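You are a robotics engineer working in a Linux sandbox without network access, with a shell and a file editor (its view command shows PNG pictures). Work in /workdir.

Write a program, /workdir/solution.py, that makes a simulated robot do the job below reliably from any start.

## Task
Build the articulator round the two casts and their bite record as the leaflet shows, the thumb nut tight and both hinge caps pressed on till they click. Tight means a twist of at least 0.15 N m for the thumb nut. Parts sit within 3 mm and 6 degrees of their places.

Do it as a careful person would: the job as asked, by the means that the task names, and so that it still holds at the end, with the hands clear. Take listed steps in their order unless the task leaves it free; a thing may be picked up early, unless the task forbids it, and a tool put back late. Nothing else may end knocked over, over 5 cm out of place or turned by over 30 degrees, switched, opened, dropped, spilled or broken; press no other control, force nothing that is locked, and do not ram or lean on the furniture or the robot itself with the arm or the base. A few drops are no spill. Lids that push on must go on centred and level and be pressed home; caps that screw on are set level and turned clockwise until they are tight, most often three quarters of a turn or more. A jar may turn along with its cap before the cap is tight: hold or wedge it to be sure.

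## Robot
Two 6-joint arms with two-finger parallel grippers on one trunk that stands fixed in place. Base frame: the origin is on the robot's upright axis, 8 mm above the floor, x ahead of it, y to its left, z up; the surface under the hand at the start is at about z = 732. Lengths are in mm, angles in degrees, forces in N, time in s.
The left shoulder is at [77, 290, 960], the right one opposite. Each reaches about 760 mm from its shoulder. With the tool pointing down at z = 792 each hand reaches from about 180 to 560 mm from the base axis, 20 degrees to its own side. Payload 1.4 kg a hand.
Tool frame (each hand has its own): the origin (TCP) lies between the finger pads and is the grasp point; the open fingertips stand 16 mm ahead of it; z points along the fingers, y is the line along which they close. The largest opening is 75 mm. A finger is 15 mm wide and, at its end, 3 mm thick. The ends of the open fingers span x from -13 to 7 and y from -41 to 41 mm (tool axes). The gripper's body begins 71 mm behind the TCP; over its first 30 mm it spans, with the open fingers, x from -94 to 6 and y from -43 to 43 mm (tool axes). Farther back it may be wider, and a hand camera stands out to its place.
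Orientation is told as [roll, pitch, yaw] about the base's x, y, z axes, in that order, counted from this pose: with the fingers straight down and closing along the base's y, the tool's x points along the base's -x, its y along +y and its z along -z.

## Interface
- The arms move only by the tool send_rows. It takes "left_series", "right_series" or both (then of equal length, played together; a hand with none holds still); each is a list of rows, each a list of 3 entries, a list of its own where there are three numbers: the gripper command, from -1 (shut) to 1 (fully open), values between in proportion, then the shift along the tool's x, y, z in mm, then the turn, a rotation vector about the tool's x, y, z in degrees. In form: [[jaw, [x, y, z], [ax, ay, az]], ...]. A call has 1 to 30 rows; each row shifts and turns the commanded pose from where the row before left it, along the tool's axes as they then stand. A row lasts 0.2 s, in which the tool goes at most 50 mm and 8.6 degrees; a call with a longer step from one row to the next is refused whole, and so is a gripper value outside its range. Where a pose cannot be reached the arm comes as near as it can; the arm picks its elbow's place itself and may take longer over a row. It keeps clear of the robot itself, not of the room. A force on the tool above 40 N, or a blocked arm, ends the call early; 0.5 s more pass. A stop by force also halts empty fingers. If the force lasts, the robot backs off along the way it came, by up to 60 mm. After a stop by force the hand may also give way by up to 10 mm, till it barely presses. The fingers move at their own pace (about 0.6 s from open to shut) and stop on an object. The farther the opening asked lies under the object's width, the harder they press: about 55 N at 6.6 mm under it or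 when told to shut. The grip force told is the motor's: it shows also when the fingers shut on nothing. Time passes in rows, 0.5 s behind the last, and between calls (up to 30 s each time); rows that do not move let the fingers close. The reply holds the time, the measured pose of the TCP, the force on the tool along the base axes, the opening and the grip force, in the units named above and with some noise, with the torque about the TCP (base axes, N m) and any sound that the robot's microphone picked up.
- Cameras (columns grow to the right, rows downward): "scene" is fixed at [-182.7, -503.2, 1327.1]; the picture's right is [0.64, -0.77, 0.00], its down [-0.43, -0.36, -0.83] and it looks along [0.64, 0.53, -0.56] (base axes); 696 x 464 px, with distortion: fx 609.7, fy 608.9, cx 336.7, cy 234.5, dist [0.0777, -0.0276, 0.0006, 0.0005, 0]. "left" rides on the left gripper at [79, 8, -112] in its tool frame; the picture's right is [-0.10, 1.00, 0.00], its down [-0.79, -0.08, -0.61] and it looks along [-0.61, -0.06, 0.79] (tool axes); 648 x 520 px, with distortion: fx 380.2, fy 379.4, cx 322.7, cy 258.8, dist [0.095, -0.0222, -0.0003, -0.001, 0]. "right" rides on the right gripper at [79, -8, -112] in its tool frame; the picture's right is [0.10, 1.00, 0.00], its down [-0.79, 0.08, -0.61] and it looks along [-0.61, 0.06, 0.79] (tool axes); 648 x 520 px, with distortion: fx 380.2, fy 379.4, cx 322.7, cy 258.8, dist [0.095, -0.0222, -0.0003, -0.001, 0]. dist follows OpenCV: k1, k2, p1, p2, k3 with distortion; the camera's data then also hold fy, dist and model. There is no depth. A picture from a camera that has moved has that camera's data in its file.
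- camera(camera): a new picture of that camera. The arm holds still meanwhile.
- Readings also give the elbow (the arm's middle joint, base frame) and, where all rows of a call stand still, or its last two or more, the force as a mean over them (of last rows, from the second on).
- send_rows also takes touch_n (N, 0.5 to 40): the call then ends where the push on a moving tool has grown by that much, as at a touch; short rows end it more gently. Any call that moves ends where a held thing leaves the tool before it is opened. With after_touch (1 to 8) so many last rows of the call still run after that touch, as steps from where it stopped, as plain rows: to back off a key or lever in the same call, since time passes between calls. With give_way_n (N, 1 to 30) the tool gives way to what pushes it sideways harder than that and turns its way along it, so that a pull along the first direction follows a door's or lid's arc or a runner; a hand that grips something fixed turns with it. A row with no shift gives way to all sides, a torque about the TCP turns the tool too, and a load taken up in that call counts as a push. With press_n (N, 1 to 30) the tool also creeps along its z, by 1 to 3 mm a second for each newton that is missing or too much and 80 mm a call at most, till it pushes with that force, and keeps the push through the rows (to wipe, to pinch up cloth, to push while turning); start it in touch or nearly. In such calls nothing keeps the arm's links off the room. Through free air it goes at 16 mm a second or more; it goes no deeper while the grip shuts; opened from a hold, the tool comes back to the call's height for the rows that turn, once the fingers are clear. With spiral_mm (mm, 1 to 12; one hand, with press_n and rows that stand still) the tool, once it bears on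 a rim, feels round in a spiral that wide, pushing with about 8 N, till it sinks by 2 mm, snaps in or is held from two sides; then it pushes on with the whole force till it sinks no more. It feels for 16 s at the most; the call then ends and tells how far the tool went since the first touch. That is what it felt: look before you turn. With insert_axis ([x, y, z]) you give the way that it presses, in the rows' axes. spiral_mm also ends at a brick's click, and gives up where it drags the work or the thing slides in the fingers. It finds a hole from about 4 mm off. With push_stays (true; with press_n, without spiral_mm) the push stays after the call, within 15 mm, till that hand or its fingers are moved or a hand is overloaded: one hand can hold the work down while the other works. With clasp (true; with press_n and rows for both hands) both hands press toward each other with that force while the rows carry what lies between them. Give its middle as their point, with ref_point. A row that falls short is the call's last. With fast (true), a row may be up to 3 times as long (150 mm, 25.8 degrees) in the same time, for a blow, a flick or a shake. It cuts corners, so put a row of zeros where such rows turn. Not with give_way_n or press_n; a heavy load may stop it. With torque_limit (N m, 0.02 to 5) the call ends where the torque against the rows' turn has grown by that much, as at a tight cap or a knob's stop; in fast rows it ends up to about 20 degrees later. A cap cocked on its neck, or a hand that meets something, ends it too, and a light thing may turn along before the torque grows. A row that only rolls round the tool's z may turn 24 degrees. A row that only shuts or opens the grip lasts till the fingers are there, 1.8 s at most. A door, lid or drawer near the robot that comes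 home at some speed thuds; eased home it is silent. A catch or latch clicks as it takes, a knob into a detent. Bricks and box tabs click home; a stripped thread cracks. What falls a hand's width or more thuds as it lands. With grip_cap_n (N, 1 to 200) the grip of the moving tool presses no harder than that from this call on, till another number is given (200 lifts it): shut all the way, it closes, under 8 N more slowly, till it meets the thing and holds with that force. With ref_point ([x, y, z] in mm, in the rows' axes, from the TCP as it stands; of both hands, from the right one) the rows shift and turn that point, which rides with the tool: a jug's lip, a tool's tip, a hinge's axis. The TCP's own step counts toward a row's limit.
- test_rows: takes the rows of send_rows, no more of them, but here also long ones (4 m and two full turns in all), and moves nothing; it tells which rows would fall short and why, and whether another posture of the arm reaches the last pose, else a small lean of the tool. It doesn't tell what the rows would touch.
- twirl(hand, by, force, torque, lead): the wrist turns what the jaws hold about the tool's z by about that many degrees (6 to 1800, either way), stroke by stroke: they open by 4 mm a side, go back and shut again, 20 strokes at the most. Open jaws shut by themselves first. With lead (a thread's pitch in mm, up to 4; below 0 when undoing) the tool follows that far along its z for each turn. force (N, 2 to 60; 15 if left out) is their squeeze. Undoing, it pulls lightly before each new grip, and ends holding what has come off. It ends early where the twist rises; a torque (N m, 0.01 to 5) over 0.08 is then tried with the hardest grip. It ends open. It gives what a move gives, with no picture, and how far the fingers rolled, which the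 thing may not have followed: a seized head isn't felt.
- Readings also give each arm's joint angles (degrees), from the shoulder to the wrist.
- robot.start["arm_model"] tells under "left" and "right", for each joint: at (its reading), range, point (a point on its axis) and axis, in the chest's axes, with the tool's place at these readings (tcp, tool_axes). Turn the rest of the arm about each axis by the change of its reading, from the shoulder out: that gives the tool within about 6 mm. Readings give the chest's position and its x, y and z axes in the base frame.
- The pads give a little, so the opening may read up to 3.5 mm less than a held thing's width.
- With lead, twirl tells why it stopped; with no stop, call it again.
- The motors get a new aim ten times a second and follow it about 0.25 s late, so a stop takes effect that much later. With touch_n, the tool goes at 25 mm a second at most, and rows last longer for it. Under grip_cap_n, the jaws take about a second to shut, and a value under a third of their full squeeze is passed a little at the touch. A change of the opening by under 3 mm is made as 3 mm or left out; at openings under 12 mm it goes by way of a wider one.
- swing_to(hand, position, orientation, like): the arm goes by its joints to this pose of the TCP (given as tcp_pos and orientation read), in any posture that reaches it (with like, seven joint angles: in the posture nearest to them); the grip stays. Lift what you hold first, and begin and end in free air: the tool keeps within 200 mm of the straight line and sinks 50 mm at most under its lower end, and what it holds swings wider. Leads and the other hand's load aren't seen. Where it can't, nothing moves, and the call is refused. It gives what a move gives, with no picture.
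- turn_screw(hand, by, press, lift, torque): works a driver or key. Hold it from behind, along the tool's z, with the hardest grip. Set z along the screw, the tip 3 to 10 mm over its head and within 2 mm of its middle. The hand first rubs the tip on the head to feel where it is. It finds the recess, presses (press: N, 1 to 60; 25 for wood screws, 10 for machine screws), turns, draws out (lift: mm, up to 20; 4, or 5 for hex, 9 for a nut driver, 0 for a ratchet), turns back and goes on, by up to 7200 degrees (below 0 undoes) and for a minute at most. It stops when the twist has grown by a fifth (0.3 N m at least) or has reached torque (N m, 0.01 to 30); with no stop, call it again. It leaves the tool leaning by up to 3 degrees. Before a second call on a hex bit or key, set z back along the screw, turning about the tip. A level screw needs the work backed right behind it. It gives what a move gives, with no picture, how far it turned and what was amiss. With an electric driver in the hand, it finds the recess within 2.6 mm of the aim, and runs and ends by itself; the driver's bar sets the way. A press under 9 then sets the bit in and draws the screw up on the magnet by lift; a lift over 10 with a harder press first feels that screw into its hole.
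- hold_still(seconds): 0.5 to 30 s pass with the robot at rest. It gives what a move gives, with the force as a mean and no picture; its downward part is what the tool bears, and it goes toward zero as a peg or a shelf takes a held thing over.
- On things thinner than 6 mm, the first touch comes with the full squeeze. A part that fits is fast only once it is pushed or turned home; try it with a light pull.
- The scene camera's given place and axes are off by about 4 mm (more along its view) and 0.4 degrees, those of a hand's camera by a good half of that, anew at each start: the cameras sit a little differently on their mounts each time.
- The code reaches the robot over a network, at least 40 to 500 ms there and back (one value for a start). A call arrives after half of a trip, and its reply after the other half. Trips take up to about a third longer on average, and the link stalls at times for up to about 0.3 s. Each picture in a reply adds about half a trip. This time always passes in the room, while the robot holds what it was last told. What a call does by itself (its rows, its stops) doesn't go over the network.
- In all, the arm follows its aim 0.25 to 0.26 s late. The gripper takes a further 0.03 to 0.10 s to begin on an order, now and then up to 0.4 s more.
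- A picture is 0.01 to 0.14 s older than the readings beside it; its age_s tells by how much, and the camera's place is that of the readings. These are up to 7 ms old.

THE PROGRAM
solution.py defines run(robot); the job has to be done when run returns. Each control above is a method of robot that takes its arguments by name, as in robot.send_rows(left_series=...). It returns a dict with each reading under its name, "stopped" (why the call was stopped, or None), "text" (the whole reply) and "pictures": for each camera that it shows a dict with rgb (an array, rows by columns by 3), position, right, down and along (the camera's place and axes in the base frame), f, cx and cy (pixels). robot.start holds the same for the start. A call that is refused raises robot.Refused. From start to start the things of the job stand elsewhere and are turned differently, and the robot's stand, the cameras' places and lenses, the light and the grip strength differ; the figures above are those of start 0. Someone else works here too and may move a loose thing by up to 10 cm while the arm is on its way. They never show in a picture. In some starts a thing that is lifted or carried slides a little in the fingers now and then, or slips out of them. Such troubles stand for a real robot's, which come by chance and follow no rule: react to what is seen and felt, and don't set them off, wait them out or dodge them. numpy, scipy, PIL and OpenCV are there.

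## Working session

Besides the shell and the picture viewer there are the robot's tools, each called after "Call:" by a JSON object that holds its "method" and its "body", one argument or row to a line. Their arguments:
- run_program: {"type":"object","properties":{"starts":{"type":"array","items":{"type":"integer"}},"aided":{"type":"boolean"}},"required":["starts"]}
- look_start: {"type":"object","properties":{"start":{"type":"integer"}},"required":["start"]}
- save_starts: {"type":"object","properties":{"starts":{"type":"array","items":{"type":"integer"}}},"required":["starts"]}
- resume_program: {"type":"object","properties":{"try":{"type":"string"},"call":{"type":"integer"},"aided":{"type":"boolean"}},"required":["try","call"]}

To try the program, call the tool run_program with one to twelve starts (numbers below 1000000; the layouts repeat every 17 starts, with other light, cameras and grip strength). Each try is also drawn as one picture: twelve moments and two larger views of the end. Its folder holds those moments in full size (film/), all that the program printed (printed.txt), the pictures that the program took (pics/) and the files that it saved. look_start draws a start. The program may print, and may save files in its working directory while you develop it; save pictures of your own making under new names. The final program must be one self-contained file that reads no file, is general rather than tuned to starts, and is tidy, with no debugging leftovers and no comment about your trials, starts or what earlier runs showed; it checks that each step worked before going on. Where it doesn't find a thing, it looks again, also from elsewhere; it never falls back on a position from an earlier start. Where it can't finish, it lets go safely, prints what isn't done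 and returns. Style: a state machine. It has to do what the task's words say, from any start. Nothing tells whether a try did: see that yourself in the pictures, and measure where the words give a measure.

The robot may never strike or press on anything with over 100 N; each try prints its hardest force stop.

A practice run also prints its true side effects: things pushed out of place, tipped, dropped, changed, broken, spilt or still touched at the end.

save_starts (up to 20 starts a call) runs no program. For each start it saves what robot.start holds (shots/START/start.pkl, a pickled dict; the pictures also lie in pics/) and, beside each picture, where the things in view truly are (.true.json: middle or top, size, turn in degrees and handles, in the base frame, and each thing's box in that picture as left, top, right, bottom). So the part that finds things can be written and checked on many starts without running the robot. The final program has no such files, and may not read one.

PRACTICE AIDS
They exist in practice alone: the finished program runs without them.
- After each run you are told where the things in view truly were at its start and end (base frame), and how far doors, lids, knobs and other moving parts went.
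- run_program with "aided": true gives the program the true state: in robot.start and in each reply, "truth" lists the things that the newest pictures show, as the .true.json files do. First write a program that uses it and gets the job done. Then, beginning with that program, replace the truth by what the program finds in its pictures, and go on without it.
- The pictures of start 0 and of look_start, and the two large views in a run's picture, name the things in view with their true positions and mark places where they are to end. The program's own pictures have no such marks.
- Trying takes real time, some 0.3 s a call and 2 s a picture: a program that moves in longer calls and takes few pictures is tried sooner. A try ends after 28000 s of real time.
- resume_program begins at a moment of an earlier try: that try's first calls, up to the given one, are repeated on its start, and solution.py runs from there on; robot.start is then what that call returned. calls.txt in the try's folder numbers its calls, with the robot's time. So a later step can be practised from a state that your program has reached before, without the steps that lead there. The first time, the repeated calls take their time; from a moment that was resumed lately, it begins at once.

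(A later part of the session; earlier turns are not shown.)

Call:
{"method": "run_program", "body": {
  "starts": [0,1,2,3,4,5],
  "aided": true
}}

```text
start 0: the program ran to its end; ended at 864 s after 470 calls; force stops 0; side effects: none; picture: runs/015_start0/film.png
truly, at the start (base frame, mm): incisal table middle [336.0, 327.0, 743.0], turned -77.0 degrees; mounting plate middle [498.0, 230.0, 742.0], turned -176.0 degrees; yellow lower cast middle [255.0, 137.0, 752.0], turned 17.0 degrees; bite record middle [508.0, 323.0, 738.0], turned 77.0 degrees; green upper cast middle [317.0, 241.0, 763.0], turned -35.0 degrees; fork post middle [555.0, -164.0, 799.0], turned -102.0 degrees; fork post middle [534.0, -262.0, 799.0], turned -102.0 degrees; articulator arm middle [400.0, -92.0, 738.0], turned -83.0 degrees; incisal pin middle [545.0, -215.0, 795.0], turned -102.0 degrees; hinge cap middle [350.0, -237.0, 740.0], turned 122.0 degrees; hinge cap middle [283.0, -275.0, 740.0], turned 169.0 degrees; thumb nut middle [278.0, -18.0, 739.0], turned 134.0 degrees; articulator frame middle [402.0, 94.0, 746.0], turned -90.0 degrees; post stand middle [545.0, -213.0, 747.0], turned -102.0 degrees; articulator leaflet middle [653.0, 95.0, 865.0], turned -90.0 degrees
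truly, at the end (base frame, mm): incisal table middle [340.0, 94.0, 753.0], turned -127.0 degrees; mounting plate middle [411.0, 94.0, 752.0], turned -90.0 degrees; yellow lower cast middle [411.0, 94.0, 775.0], turned -90.0 degrees; bite record middle [408.0, 94.0, 796.0], turned -92.0 degrees; green upper cast middle [410.0, 95.0, 828.0], turned -97.0 degrees; fork post middle [468.0, 149.0, 797.0], turned -90.0 degrees; fork post middle [468.0, 40.0, 798.0], turned -90.0 degrees; articulator arm middle [401.0, 94.0, 841.0], turned -91.0 degrees; incisal pin middle [544.0, -215.0, 795.0], turned -103.0 degrees; hinge cap middle [350.0, -237.0, 740.0], turned 122.0 degrees; hinge cap middle [283.0, -275.0, 740.0], turned 169.0 degrees; thumb nut middle [411.0, 95.0, 859.0], turned -76.0 degrees; articulator frame middle [402.0, 94.0, 746.0], turned -90.0 degrees; articulator leaflet middle [653.0, 95.0, 865.0], turned -90.0 degrees; disinfectant spray bottle middle [527.0, -555.0, 1015.0], turned -90.0 degrees; post stand middle [543.0, -213.0, 747.0], turned -103.0 degrees
Traceback (most recent call last):
  File "solution.py", line 1901, in run
    JOB.run()
    ~~~~~~~^^
  File "solution.py", line 1519, in run
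    state = state()
  File "solution.py", line 1877, in g
    try: out = f(s)
               ~^^^
  File "solution.py", line 1713, in tighten
    if nut.fastened:
       ^^^^^^^^^^^^
AttributeError: 'Thing' object has no attribute 'fastened'

calls 470 pics 81 clock 864 cpu 25

start 1: the program ran to its end; ended at 960 s after 554 calls; force stops 0; side effects: ar post is still touched; picture: runs/015_start1/film.png
truly, at the start (base frame, mm): incisal table middle [300.0, -17.0, 749.0], turned -88.0 degrees; mounting plate middle [465.0, 201.0, 748.0], turned -85.0 degrees; yellow lower cast middle [465.0, 368.0, 758.0], turned -159.0 degrees; bite record middle [553.0, 265.0, 744.0], turned -99.0 degrees; green upper cast middle [390.0, 241.0, 768.0], turned 94.0 degrees; fork post middle [568.0, -138.0, 805.0], turned -101.0 degrees; fork post middle [548.0, -236.0, 805.0], turned -101.0 degrees; articulator arm middle [428.0, -171.0, 744.0], turned 179.0 degrees; incisal pin middle [558.0, -189.0, 800.0], turned -101.0 degrees; hinge cap middle [302.0, -140.0, 746.0], turned -120.0 degrees; hinge cap middle [473.0, -391.0, 746.0], turned 164.0 degrees; thumb nut middle [369.0, -351.0, 745.0], turned 25.0 degrees; articulator frame middle [462.0, 57.0, 752.0], turned -90.0 degrees; post stand middle [558.0, -187.0, 753.0], turned -101.0 degrees; articulator leaflet middle [711.0, 57.0, 871.0], turned -90.0 degrees
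truly, at the end (base frame, mm): incisal table middle [400.0, 56.0, 759.0], turned -74.0 degrees; mounting plate middle [472.0, 57.0, 758.0], turned -90.0 degrees; yellow lower cast middle [472.0, 57.0, 781.0], turned -90.0 degrees; bite record middle [470.0, 57.0, 802.0], turned -90.0 degrees; green upper cast middle [473.0, 56.0, 834.0], turned -90.0 degrees; fork post middle [528.0, 112.0, 803.0], turned -90.0 degrees; fork post middle [529.0, 3.0, 803.0], turned -89.0 degrees; articulator arm middle [428.0, -171.0, 744.0], turned 179.0 degrees; incisal pin middle [557.0, -190.0, 800.0], turned -100.0 degrees; hinge cap middle [302.0, -140.0, 746.0], turned -120.0 degrees; hinge cap middle [473.0, -391.0, 746.0], turned 164.0 degrees; thumb nut middle [369.0, -351.0, 745.0], turned 25.0 degrees; articulator frame middle [462.0, 57.0, 752.0], turned -90.0 degrees; articulator leaflet middle [711.0, 57.0, 871.0], turned -90.0 degrees; post stand middle [556.0, -188.0, 753.0], turned -100.0 degrees
insert, right post: it does not go in
calls 554 pics 74 clock 960 cpu 23

start 2: the program ran to its end; ended at 802 s after 421 calls; force stops 0; side effects: none; picture: runs/015_start2/film.png
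truly, at the start (base frame, mm): incisal table middle [363.0, 120.0, 755.0], turned 28.0 degrees; mounting plate middle [459.0, 166.0, 754.0], turned -92.0 degrees; yellow lower cast middle [439.0, 263.0, 764.0], turned 55.0 degrees; bite record middle [325.0, 293.0, 749.0], turned 116.0 degrees; green upper cast middle [549.0, 162.0, 774.0], turned -101.0 degrees; fork post middle [563.0, -285.0, 811.0], turned -94.0 degrees; fork post middle [556.0, -385.0, 811.0], turned -94.0 degrees; articulator arm middle [405.0, -202.0, 750.0], turned -97.0 degrees; incisal pin middle [560.0, -337.0, 806.0], turned -94.0 degrees; hinge cap middle [470.0, -313.0, 751.0], turned 94.0 degrees; hinge cap middle [481.0, -450.0, 751.0], turned -65.0 degrees; thumb nut middle [308.0, -66.0, 751.0], turned 131.0 degrees; post stand middle [560.0, -335.0, 759.0], turned -94.0 degrees; articulator frame middle [447.0, -7.0, 758.0], turned -94.0 degrees; articulator leaflet middle [698.0, -22.0, 877.0], turned -95.0 degrees
truly, at the end (base frame, mm): incisal table middle [385.0, -2.0, 765.0], turned 8.0 degrees; mounting plate middle [457.0, -7.0, 764.0], turned -94.0 degrees; yellow lower cast middle [457.0, -8.0, 787.0], turned -94.0 degrees; bite record middle [454.0, -8.0, 808.0], turned -96.0 degrees; green upper cast middle [456.0, -8.0, 840.0], turned -101.0 degrees; fork post middle [517.0, 44.0, 809.0], turned -94.0 degrees; fork post middle [509.0, -67.0, 809.0], turned -94.0 degrees; articulator arm middle [446.0, -8.0, 852.0], turned -95.0 degrees; incisal pin middle [559.0, -337.0, 806.0], turned -94.0 degrees; hinge cap middle [470.0, -313.0, 751.0], turned 94.0 degrees; hinge cap middle [481.0, -450.0, 751.0], turned -65.0 degrees; thumb nut middle [456.0, -8.0,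 870.0], turned -44.0 degrees; articulator frame middle [447.0, -7.0, 758.0], turned -94.0 degrees; articulator leaflet middle [698.0, -22.0, 877.0], turned -95.0 degrees; post stand middle [558.0, -335.0, 759.0], turned -94.0 degrees
truly, parts that move: disinfectant spray bottle trigger turns from 0 (shut) to 20 (open) degrees: -0 at the start, -0 to -0 on the way, -0 at the end
approach, bite record: it is no longer there
Traceback (most recent call last):
  File "solution.py", line 1901, in run
    JOB.run()
    ~~~~~~~^^
  File "solution.py", line 1519, in run
    state = state()
  File "solution.py", line 1877, in g
    try: out = f(s)
               ~^^^
  File "solution.py", line 1713, in tighten
    if nut.fastened:
       ^^^^^^^^^^^^
AttributeError: 'Thing' object has no attribute 'fastened'

calls 421 pics 79 clock 802 cpu 26

start 3: the program ran to its end; ended at 859 s after 434 calls; force stops 0; side effects: none; picture: runs/015_start3/film.png
truly, at the start (base frame, mm): incisal table middle [423.0, 180.0, 758.0], turned -90.0 degrees; mounting plate middle [619.0, 318.0, 757.0], turned 123.0 degrees; yellow lower cast middle [513.0, 386.0, 766.0], turned -58.0 degrees; bite record middle [477.0, 270.0, 752.0], turned 47.0 degrees; green upper cast middle [566.0, 172.0, 777.0], turned -118.0 degrees; fork post middle [554.0, -94.0, 814.0], turned -97.0 degrees; fork post middle [541.0, -193.0, 814.0], turned -97.0 degrees; articulator arm middle [450.0, -306.0, 753.0], turned 92.0 degrees; incisal pin middle [548.0, -146.0, 809.0], turned -97.0 degrees; hinge cap middle [436.0, -87.0, 754.0], turned -163.0 degrees; hinge cap middle [383.0, -184.0, 754.0], turned 162.0 degrees; thumb nut middle [370.0, -73.0, 754.0], turned 155.0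 degrees; disinfectant spray bottle middle [575.0, -615.0, 1029.0], turned -97.0 degrees; articulator frame middle [529.0, 44.0, 761.0], turned -97.0 degrees
truly, at the end (base frame, mm): incisal table middle [467.0, 52.0, 768.0], turned -112.0 degrees; mounting plate middle [539.0, 43.0, 767.0], turned 82.0 degrees; yellow lower cast middle [538.0, 44.0, 789.0], turned -99.0 degrees; bite record middle [536.0, 45.0, 811.0], turned -101.0 degrees; green upper cast middle [538.0, 45.0, 842.0], turned -104.0 degrees; fork post middle [602.0, 91.0, 812.0], turned -97.0 degrees; fork post middle [588.0, -18.0, 812.0], turned -97.0 degrees; articulator arm middle [529.0, 46.0, 855.0], turned -98.0 degrees; incisal pin middle [545.0, -145.0, 809.0], turned -97.0 degrees; hinge cap middle [436.0, -87.0, 754.0], turned -163.0 degrees; hinge cap middle [383.0, -184.0, 754.0], turned 162.0 degrees; thumb nut middle [539.0, 45.0, 873.0], turned 40.0 degrees; articulator frame middle [529.0, 44.0, 761.0], turned -97.0 degrees; post stand middle [544.0, -143.0, 762.0], turned -97.0 degrees; articulator leaflet middle [768.0, 3.0, 879.0], turned -97.0 degrees; disinfectant spray bottle middle [575.0, -615.0, 1029.0], turned -97.0 degrees
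Traceback (most recent call last):
  File "solution.py", line 1901, in run
    JOB.run()
    ~~~~~~~^^
  File "solution.py", line 1519, in run
    state = state()
  File "solution.py", line 1877, in g
    try: out = f(s)
               ~^^^
  File "solution.py", line 1713, in tighten
    if nut.fastened:
       ^^^^^^^^^^^^
AttributeError: 'Thing' object has no attribute 'fastened'

calls 434 pics 75 clock 859 cpu 25

start 4: the program ran to its end; ended at 182 s after 98 calls; force stops 0; side effects: none; picture: runs/015_start4/film.png
truly, at the start (base frame, mm): incisal table middle [659.0, 384.0, 752.0], turned 149.0 degrees; mounting plate middle [490.0, 428.0, 751.0], turned 76.0 degrees; yellow lower cast middle [530.0, 248.0, 761.0], turned 56.0 degrees; bite record middle [337.0, 382.0, 746.0], turned -79.0 degrees; green upper cast middle [356.0, 252.0, 771.0], turned -41.0 degrees; fork post middle [546.0, -159.0, 808.0], turned -80.0 degrees; fork post middle [564.0, -258.0, 808.0], turned -80.0 degrees; articulator arm middle [382.0, -86.0, 747.0], turned -65.0 degrees; incisal pin middle [556.0, -210.0, 803.0], turned -80.0 degrees; hinge cap middle [696.0, -281.0, 748.0], turned -157.0 degrees; hinge cap middle [421.0, -312.0, 748.0], turned 104.0 degrees; thumb nut middle [538.0, -66.0, 748.0], turned -169.0 degrees; articulator frame middle [450.0, 104.0, 755.0], turned -91.0 degrees; disinfectant spray bottle middle [563.0, -548.0, 1023.0], turned -91.0 degrees; disinfectant spray bottle trigger middle [563.0, -517.0, 1091.0], turned to -0.0 degrees (shut 0.0, open 20.0); articulator leaflet middle [698.0, 107.0, 873.0], turned -91.0 degrees
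truly, at the end (base frame, mm): incisal table middle [389.0, 105.0, 762.0], turned 140.0 degrees; mounting plate middle [490.0, 428.0, 751.0], turned 76.0 degrees; yellow lower cast middle [530.0, 248.0, 761.0], turned 56.0 degrees; bite record middle [337.0, 382.0, 746.0], turned -79.0 degrees; green upper cast middle [356.0, 252.0, 771.0], turned -41.0 degrees; fork post middle [546.0, -159.0, 808.0], turned -80.0 degrees; fork post middle [564.0, -258.0, 808.0], turned -80.0 degrees; articulator arm middle [382.0, -86.0, 747.0], turned -65.0 degrees; incisal pin middle [556.0, -210.0, 803.0], turned -80.0 degrees; hinge cap middle [696.0, -281.0, 748.0], turned -157.0 degrees; thumb nut middle [538.0, -66.0, 748.0], turned -169.0 degrees; disinfectant spray bottle trigger middle [563.0, -517.0, 1091.0], turned to -0.0 degrees (shut 0.0, open 20.0); disinfectant spray bottle middle [563.0, -548.0, 1023.0], turned -91.0 degrees; post stand middle [555.0, -208.0, 756.0], turned -80.0 degrees; model tongue middle [450.0, 599.0, 762.0], turned -91.0 degrees; articulator frame middle [450.0, 104.0, 755.0], turned -91.0 degrees
truly, parts that move: disinfectant spray bottle trigger turns from 0 (shut) to 20 (open) degrees: -0 at the start, -0 to -0 on the way, -0 at the end
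insert, incisal table: it is not seen in the fingers
calls 98 pics 32 clock 182 cpu 10

start 5: the program ran to its end; ended at 891 s after 404 calls; force stops 0; side effects: none; picture: runs/015_start5/film.png
truly, at the start (base frame, mm): incisal table middle [371.0, 287.0, 746.0], turned -155.0 degrees; mounting plate middle [323.0, 181.0, 745.0], turned 80.0 degrees; yellow lower cast middle [502.0, 357.0, 754.0], turned -138.0 degrees; bite record middle [498.0, 249.0, 740.0], turned 172.0 degrees; green upper cast middle [416.0, 199.0, 765.0], turned 171.0 degrees; fork post middle [562.0, -170.0, 802.0], turned -83.0 degrees; fork post middle [574.0, -269.0, 802.0], turned -83.0 degrees; articulator arm middle [419.0, -157.0, 741.0], turned 135.0 degrees; incisal pin middle [569.0, -221.0, 797.0], turned -83.0 degrees; hinge cap middle [375.0, -316.0, 742.0], turned 83.0 degrees; hinge cap middle [458.0, -339.0, 742.0], turned -165.0 degrees; thumb nut middle [519.0, 156.0, 742.0], turned -19.0 degrees; articulator frame middle [457.0, 44.0, 749.0], turned -88.0 degrees; post stand middle [568.0, -219.0, 750.0], turned -83.0 degrees; articulator leaflet middle [698.0, 143.0, 867.0], turned -88.0 degrees
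truly, at the end (base frame, mm): incisal table middle [394.0, 42.0, 756.0], turned 163.0 degrees; mounting plate middle [466.0, 45.0, 755.0], turned 92.0 degrees; yellow lower cast middle [466.0, 45.0, 777.0], turned -88.0 degrees; bite record middle [464.0, 45.0, 799.0], turned -91.0 degrees; green upper cast middle [467.0, 44.0, 830.0], turned -92.0 degrees; fork post middle [521.0, 102.0, 800.0], turned -88.0 degrees; fork post middle [525.0, -8.0, 800.0], turned -88.0 degrees; articulator arm middle [457.0, 43.0, 843.0], turned -88.0 degrees; incisal pin middle [568.0, -222.0, 797.0], turned -82.0 degrees; hinge cap middle [375.0, -316.0, 742.0], turned 83.0 degrees; hinge cap middle [458.0, -339.0, 742.0], turned -165.0 degrees; thumb nut middle [468.0, 44.0, 861.0], turned -71.0 degrees; articulator frame middle [457.0, 44.0, 749.0], turned -88.0 degrees; articulator leaflet middle [698.0, 143.0, 867.0], turned -88.0 degrees; post stand middle [566.0, -220.0, 750.0], turned -82.0 degrees
Traceback (most recent call last):
  File "solution.py", line 1901, in run
    JOB.run()
    ~~~~~~~^^
  File "solution.py", line 1519, in run
    state = state()
  File "solution.py", line 1877, in g
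    try: out = f(s)
               ~^^^
  File "solution.py", line 1713, in tighten
    if nut.fastened:
       ^^^^^^^^^^^^
AttributeError: 'Thing' object has no attribute 'fastened'

calls 404 pics 79 clock 891 cpu 25
```

```bash
cd /workdir && ls src dev runs && wc -l src/*.py
```

```text
dev:
base0.py
build.py
calib.py
closeups.py
ed.py
fit_arm.py
fit_finger.py
fit_frame.py
fit_leaf.py
fit_parts.py
frameP.json
framefits.pkl
joints.py
lib.py
mont.py
partsP.json
plan_test.py
plot.py
tools.py
wrapper.py
x_fine.py
x_nut.py

runs:
002_start1
003_start0
004_start0
005_start0
006_start0
007_start0
007_start1
007_start12
007_start4
008_start0
008_start1
008_start4
009_start0
009_start1
009_start17
010_start0
011_start0
012_start0
012_start1
013_start1
013_start10
013_start3
014_start1
015_start0
015_start1
015_start2
015_start3
015_start4
015_start5

src:
a_geometry.py
b_shape.py
c_parts.py
d_view.py
e_kinematics.py
f_belief.py
g_hand.py
h_world.py
i_planner.py
j_job.py
  101 src/a_geometry.py
  126 src/b_shape.py
  173 src/c_parts.py
  228 src/d_view.py
   63 src/e_kinematics.py
  124 src/f_belief.py
  171 src/g_hand.py
  275 src/h_world.py
  234 src/i_planner.py
  288 src/j_job.py
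 1783 total
```

```bash
cd /workdir && cat src/j_job.py
```

```text
# ---------------------------------------------------------------------------
# The job: each state does one thing, checks it, and names the state to follow
# ---------------------------------------------------------------------------

VIEWPOINTS = ((330, 90, 1005, 15), (380, 60, 1010, 28), (290, 80, 990, 0), (290, 300, 990, 0), (370, 290, 1030, 27))
PECKS = [(0, 0), (0, 0)] + [radius * rot("z", angle)[:2, 0] for radius, angle in
                            zip((0.9,) * 4 + (1.4,) * 4 + (2.0,) * 4, (0, 180, 90, 270, 45, 225, 135, 315, 0, 180, 90, 270))]
DIP = np.array([0, 0.45, 0, 0, 0, 0])
MOST_SETBACKS = 8
MOST_TURNS = 12
TIGHT = 0.25        # N m beyond the joints' friction


class Job:
    def __init__(self, robot):
        self.robot, self.world = robot, World(robot)
        self.part = self.move = self.hand = None
        self.setbacks = {}

    def run(self):
        state = self.prepare
        while state:
            try:
                state = state()
            except (Setback, self.robot.Refused) as trouble:
                state = self.set_back(state, trouble)

    def set_back(self, state, trouble):
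        print(f"{state.__name__}, {self.part.name if self.part else 'bench'}: {trouble}")
        self.setbacks[self.part] = self.setbacks.get(self.part, 0) + 1
        return self.recover if self.setbacks[self.part] <= MOST_SETBACKS else self.finish

    # Helpers

    @property
    def held(self):
        return self.part if self.hand and self.part and self.part.parent is self.hand.tool else None

    @property
    def target(self):
        if self.move.stopover:
            return self.move.stopover[0].placed @ self.move.stopover[1]
        return self.world.seat_of(self.part)

    @property
    def mouth(self):
        return 0 if self.move.stopover and self.move.stopover[0] is self.world.bench else self.part.kind.mouth

    @property
    def lead(self):
        return apply(self.part.rest, self.part.kind.lead)

    @property
    def height(self):
        return apply(inverse(self.target) @ self.part.placed, self.part.kind.lead)[2] - self.part.kind.lead[2]

    def holding_at(self, height, aside=(0, 0)):
        return shifted(self.target, (*aside, height)) @ inverse(self.part.rest)

    def travel(self, hand, joints):
        if not hand.in_step:
            hand.synchronise()
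        if np.abs(joints - hand.joints).max() > 1:
            held = self.held if hand is self.hand else None
            for leg in Room(self.world, hand, held).way(joints, held):
                hand.follow(leg)

    def take_over(self, hand):
        self.travel(hand.other, PARKED)
        self.hand = hand

    def rise(self, by):
        self.hand.follow(self.hand.line(self.hand.joints, Room(self.world, self.hand).above(self.hand.tool.placed, by, 0), 6))

    # States

    def prepare(self):
        for hand in self.world.hands:
            self.travel(hand, PARKED)
            self.world.calibrate(hand)
        return self.survey

    def survey(self):
        world = self.world
        for hand in world.hands:
            self.take_over(hand)
            for x, y, z, tilt in VIEWPOINTS:
                self.travel(hand, hand.joints_for(pose((x, SIDE[hand.name] * y, z), rot("y", -tilt) @ DOWNWARD)))
                world.look(hand)
        if not world.frame.found:
            raise Setback("the frame is not to be seen")
        return self.choose

    def choose(self):
        self.part = next((part for part in self.world.parts if not part.seated), None)
        return self.plan if self.part else self.finish

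    def plan(self):
        if not (self.part.found and self.world.frame.found):
            raise Setback("it is not to be seen")
        self.move = Planner(self.world, self.part).next_move()
        return self.approach

    def approach(self):
        part, move = self.part, self.move
        self.take_over(move.hand)
        self.hand.set_jaws(move.opening)
        planned = part.placed
        self.travel(self.hand, self.hand.joints_for(shifted(planned @ move.pick, hover(part, move.grip) * UP)))
        if part not in self.world.look(self.hand):
            part.found = False
            raise Setback("it is no longer there")
        change = to_twist(inverse(planned) @ part.placed)
        return self.plan if norm(change[:3]) > 6 or norm(change[3:]) > np.radians(8) else self.grip

    def grip(self):
        part, move, hand = self.part, self.move, self.hand
        hand.settle(shifted(part.placed @ move.pick, (hover(part, move.grip) - 2) * UP), slack=4)
        hand.glide(shifted(part.placed @ move.pick, 5 * UP), 6)
        if part not in self.world.look(hand):
            raise Setback("it is not between the fingers")
        hand.settle(part.placed @ move.pick, slack=1.2)
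        hand.set_jaws(0, part.kind.squeeze)
        if not -5 < hand.gap - move.grip.width < 4:
            raise Setback(f"the fingers closed to {hand.gap} mm")
        missed = to_twist(inverse(hand.tool.placed @ pose(PAD)) @ part.placed @ move.pick @ pose(PAD))
        rest = pose(PAD) @ from_twist(missed * [1, 0, 1, 0, 1, 0]) @ pose(-PAD) @ inverse(move.place)
        carry = adjoint(inverse(rest) @ pose(PAD))
        part.attach(hand.tool, rest, carry @ spread([0.6, 0.4, 0.5], [0.7, 1.5, 0.8]) @ carry.T)
        return self.lift

    def lift(self):
        self.rise(40 if self.part.name in IN_STAND else 25)
        if self.part not in self.world.look(self.hand):
            raise Setback("it did not come up with the fingers")
        return self.carry

    def carry(self):
        self.travel(self.hand, self.hand.joints_for(self.holding_at(self.mouth + 15)))
        return self.insert

    def insert(self):
        gate = self.mouth
        for aside in PECKS:
            self.align(gate, aside)
            if self.lower(gate, aside):
                return self.press if self.part.kind is CAP and not self.move.stopover else self.release
            gate = min(self.height, self.mouth)
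        raise Setback("it does not go in")

    def align(self, gate, aside):
        """Poises the part so that a dip of the shoulder alone takes it through the height gate."""
        def poised():
            return hand.tool_at(hand.joints_for(self.holding_at(gate, aside)) - DIP)

        hand = self.hand
        for _ in range(3):
            if self.part not in self.world.look(hand):
                raise Setback("it is not seen in the fingers")
            off = hand.missing(poised(), self.lead)
            hand.settle(poised(), self.lead, 1 if norm(off[:3]) < 6 else 3)
            if norm(off[:3]) < 6 and norm(off[3:]) < np.radians(2):
                return

    def lower(self, gate, aside):
        """Goes down in small steps, pushing only where the part stops; tells whether it got to its seat."""
        push, goal = 0.0, gate - 1
        while push < 6 and self.height > -4:
            before = self.height
            self.hand.creep(self.holding_at(goal, aside), self.lead, push, free=False)
            push = push + 2.5 if before - self.height < 1 else 0
            goal = self.height - np.clip(self.height + 1, 2.5, 5)
        self.hand.relax()
        self.world.jostle()
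        return self.height < self.part.kind.proud + 1.6

    def press(self):
        hand = self.hand
        hand.set_jaws(0, 50)
        for force in range(8, 37, 4):
            lead = hand.lead_for(hand.joints, self.lead, -force * UP)
            hand.send(np.linspace(hand.command, hand.joints + hand.load + lead, 4)[1:])
            if hand.heard("click"):
                self.part.fastened = True
                break
        hand.relax()
        return self.release

    def release(self):
        part, hand, world = self.part, self.hand, self.world
        parent = self.move.stopover[0] if self.move.stopover else world.frame
        part.attach(parent, inverse(parent.placed) @ part.placed, spread([0.6, 0.6, 1.0], 1.2))
        hand.set_jaws(self.move.opening)
        self.rise(hover(part, self.move.grip))
        return self.tighten if part.kind is NUT and not self.move.stopover else self.verify

    def tighten(self):
        nut, world = self.part, self.world
        hand, grasps = Planner(world, nut).stroke()
        self.take_over(hand)
        hand.set_jaws(self.move.opening)
        self.travel(hand, hand.joints_for(pose(nut.placed[:3, 3] + 24 * UP) @ grasps[len(grasps) // 2]))
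        world.look(hand)
        hand.glide(pose(nut.placed[:3, 3] + 4 * UP) @ grasps[len(grasps) // 2])
        for _ in range(int(MOST_TURNS * 360 / STROKE_STEP / len(grasps))):
            back = [hand.joints_for(pose(nut.placed[:3, 3] + 2 * UP) @ grasp) for grasp in grasps]
            hand.follow(back[np.argmin(norm(back - hand.joints))::-1])
            world.jostle()
            world.belief.loosen(nut, spread([0, 0, 0.6], 0), 1.0)
            if nut not in world.look(hand):
                raise Setback("it is not on the stud")
            hand.settle(pose(nut.placed[:3, 3] + 1.5 * UP) @ grasps[0], slack=2)
            hand.set_jaws(0, 12)
            if self.stroke(grasps) or self.height < 0.3:
                nut.fastened = self.twist()
            hand.relax()
            hand.set_jaws(self.move.opening)
            if nut.fastened:
                self.rise(24)
                return self.verify
        raise Setback("it does not get tight")

    def stroke(self, grasps):
        """Turns the nut in a light grip, drawing the stud toward its place; tells whether the nut began to bind."""
        hand, start = self.hand, self.part.placed[:3, 3] + 1.5 * UP
        pull = np.clip(3 * (apply(self.world.frame.placed, self.part.seat[:3, 3]) - start), -5, 5) * [1, 1, 0] - 0.5 * UP
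        shares = np.minimum(np.linspace(0, 3, len(grasps)), 1)
        path = [hand.joints_for(pose(start + share * pull) @ grasp) for share, grasp in zip(shares, grasps)]
        try:
            hand.follow(path[1:], free=False, torque_limit=0.12)
        except Setback as stop:
            if "torque" not in str(stop):
                raise
            return True
        return False

    def twist(self):
        """Twists the nut in a firm grip; tells whether it stands against the full twist."""
        hand, stood = self.hand, 0
        hand.set_jaws(0, 45)
        for _ in range(30):
            before, lead = hand.tool.placed, hand.lead_for(hand.joints, PAD, 0 * UP, -TIGHT)
            lead += hand.friction * np.tanh(lead / 0.3) * [0, 0, 0, 1, 1, 1]
            hand.send([hand.joints + hand.load + lead] * 3)
            stood = stood + 1 if yaw_of(hand.tool.placed @ inverse(before)) > -0.25 else 0
            if stood == 2:
                return True
        return False

    def verify(self):
        part = self.part
        if part not in self.world.look(self.hand):
            part.found = False
            raise Setback("it is not where it was put")
        off = to_twist(inverse(self.target) @ part.placed)
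        if norm(off[:3]) > 4 or norm(off[3:]) > np.radians(6):
            raise Setback(f"it sits {norm(off[:3]):.1f} mm and {np.degrees(norm(off[3:])):.1f} degrees off")
        part.seated = not self.move.stopover
        return self.choose

    def recover(self):
        part, hand = self.part, self.hand
        if self.held:
            if hand.gap > 6 and part in self.world.look(hand):
                return self.finish
            part.attach(self.world.bench, inverse(self.world.bench.placed) @ part.placed, ANYWHERE)
            part.found = False
        hand.set_jaws(max(hand.gap + 10, 40))
        self.rise(30)
        return self.search if part and not part.found else self.finish

    def search(self):
        world, part = self.world, self.part
        for hand in sorted(world.hands, key=lambda hand: -SIDE[hand.name] * part.middle[1]):
            self.take_over(hand)
            hand.set_jaws(WIDE_OPEN)
            for x, y, z, tilt in VIEWPOINTS:
                self.travel(hand, hand.joints_for(pose((x, SIDE[hand.name] * y, z), rot("y", -tilt) @ DOWNWARD)))
                if part in world.look(hand):
                    return self.choose
        return self.finish

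    def finish(self):
        return None


def run(robot):
    Job(robot).run()
```

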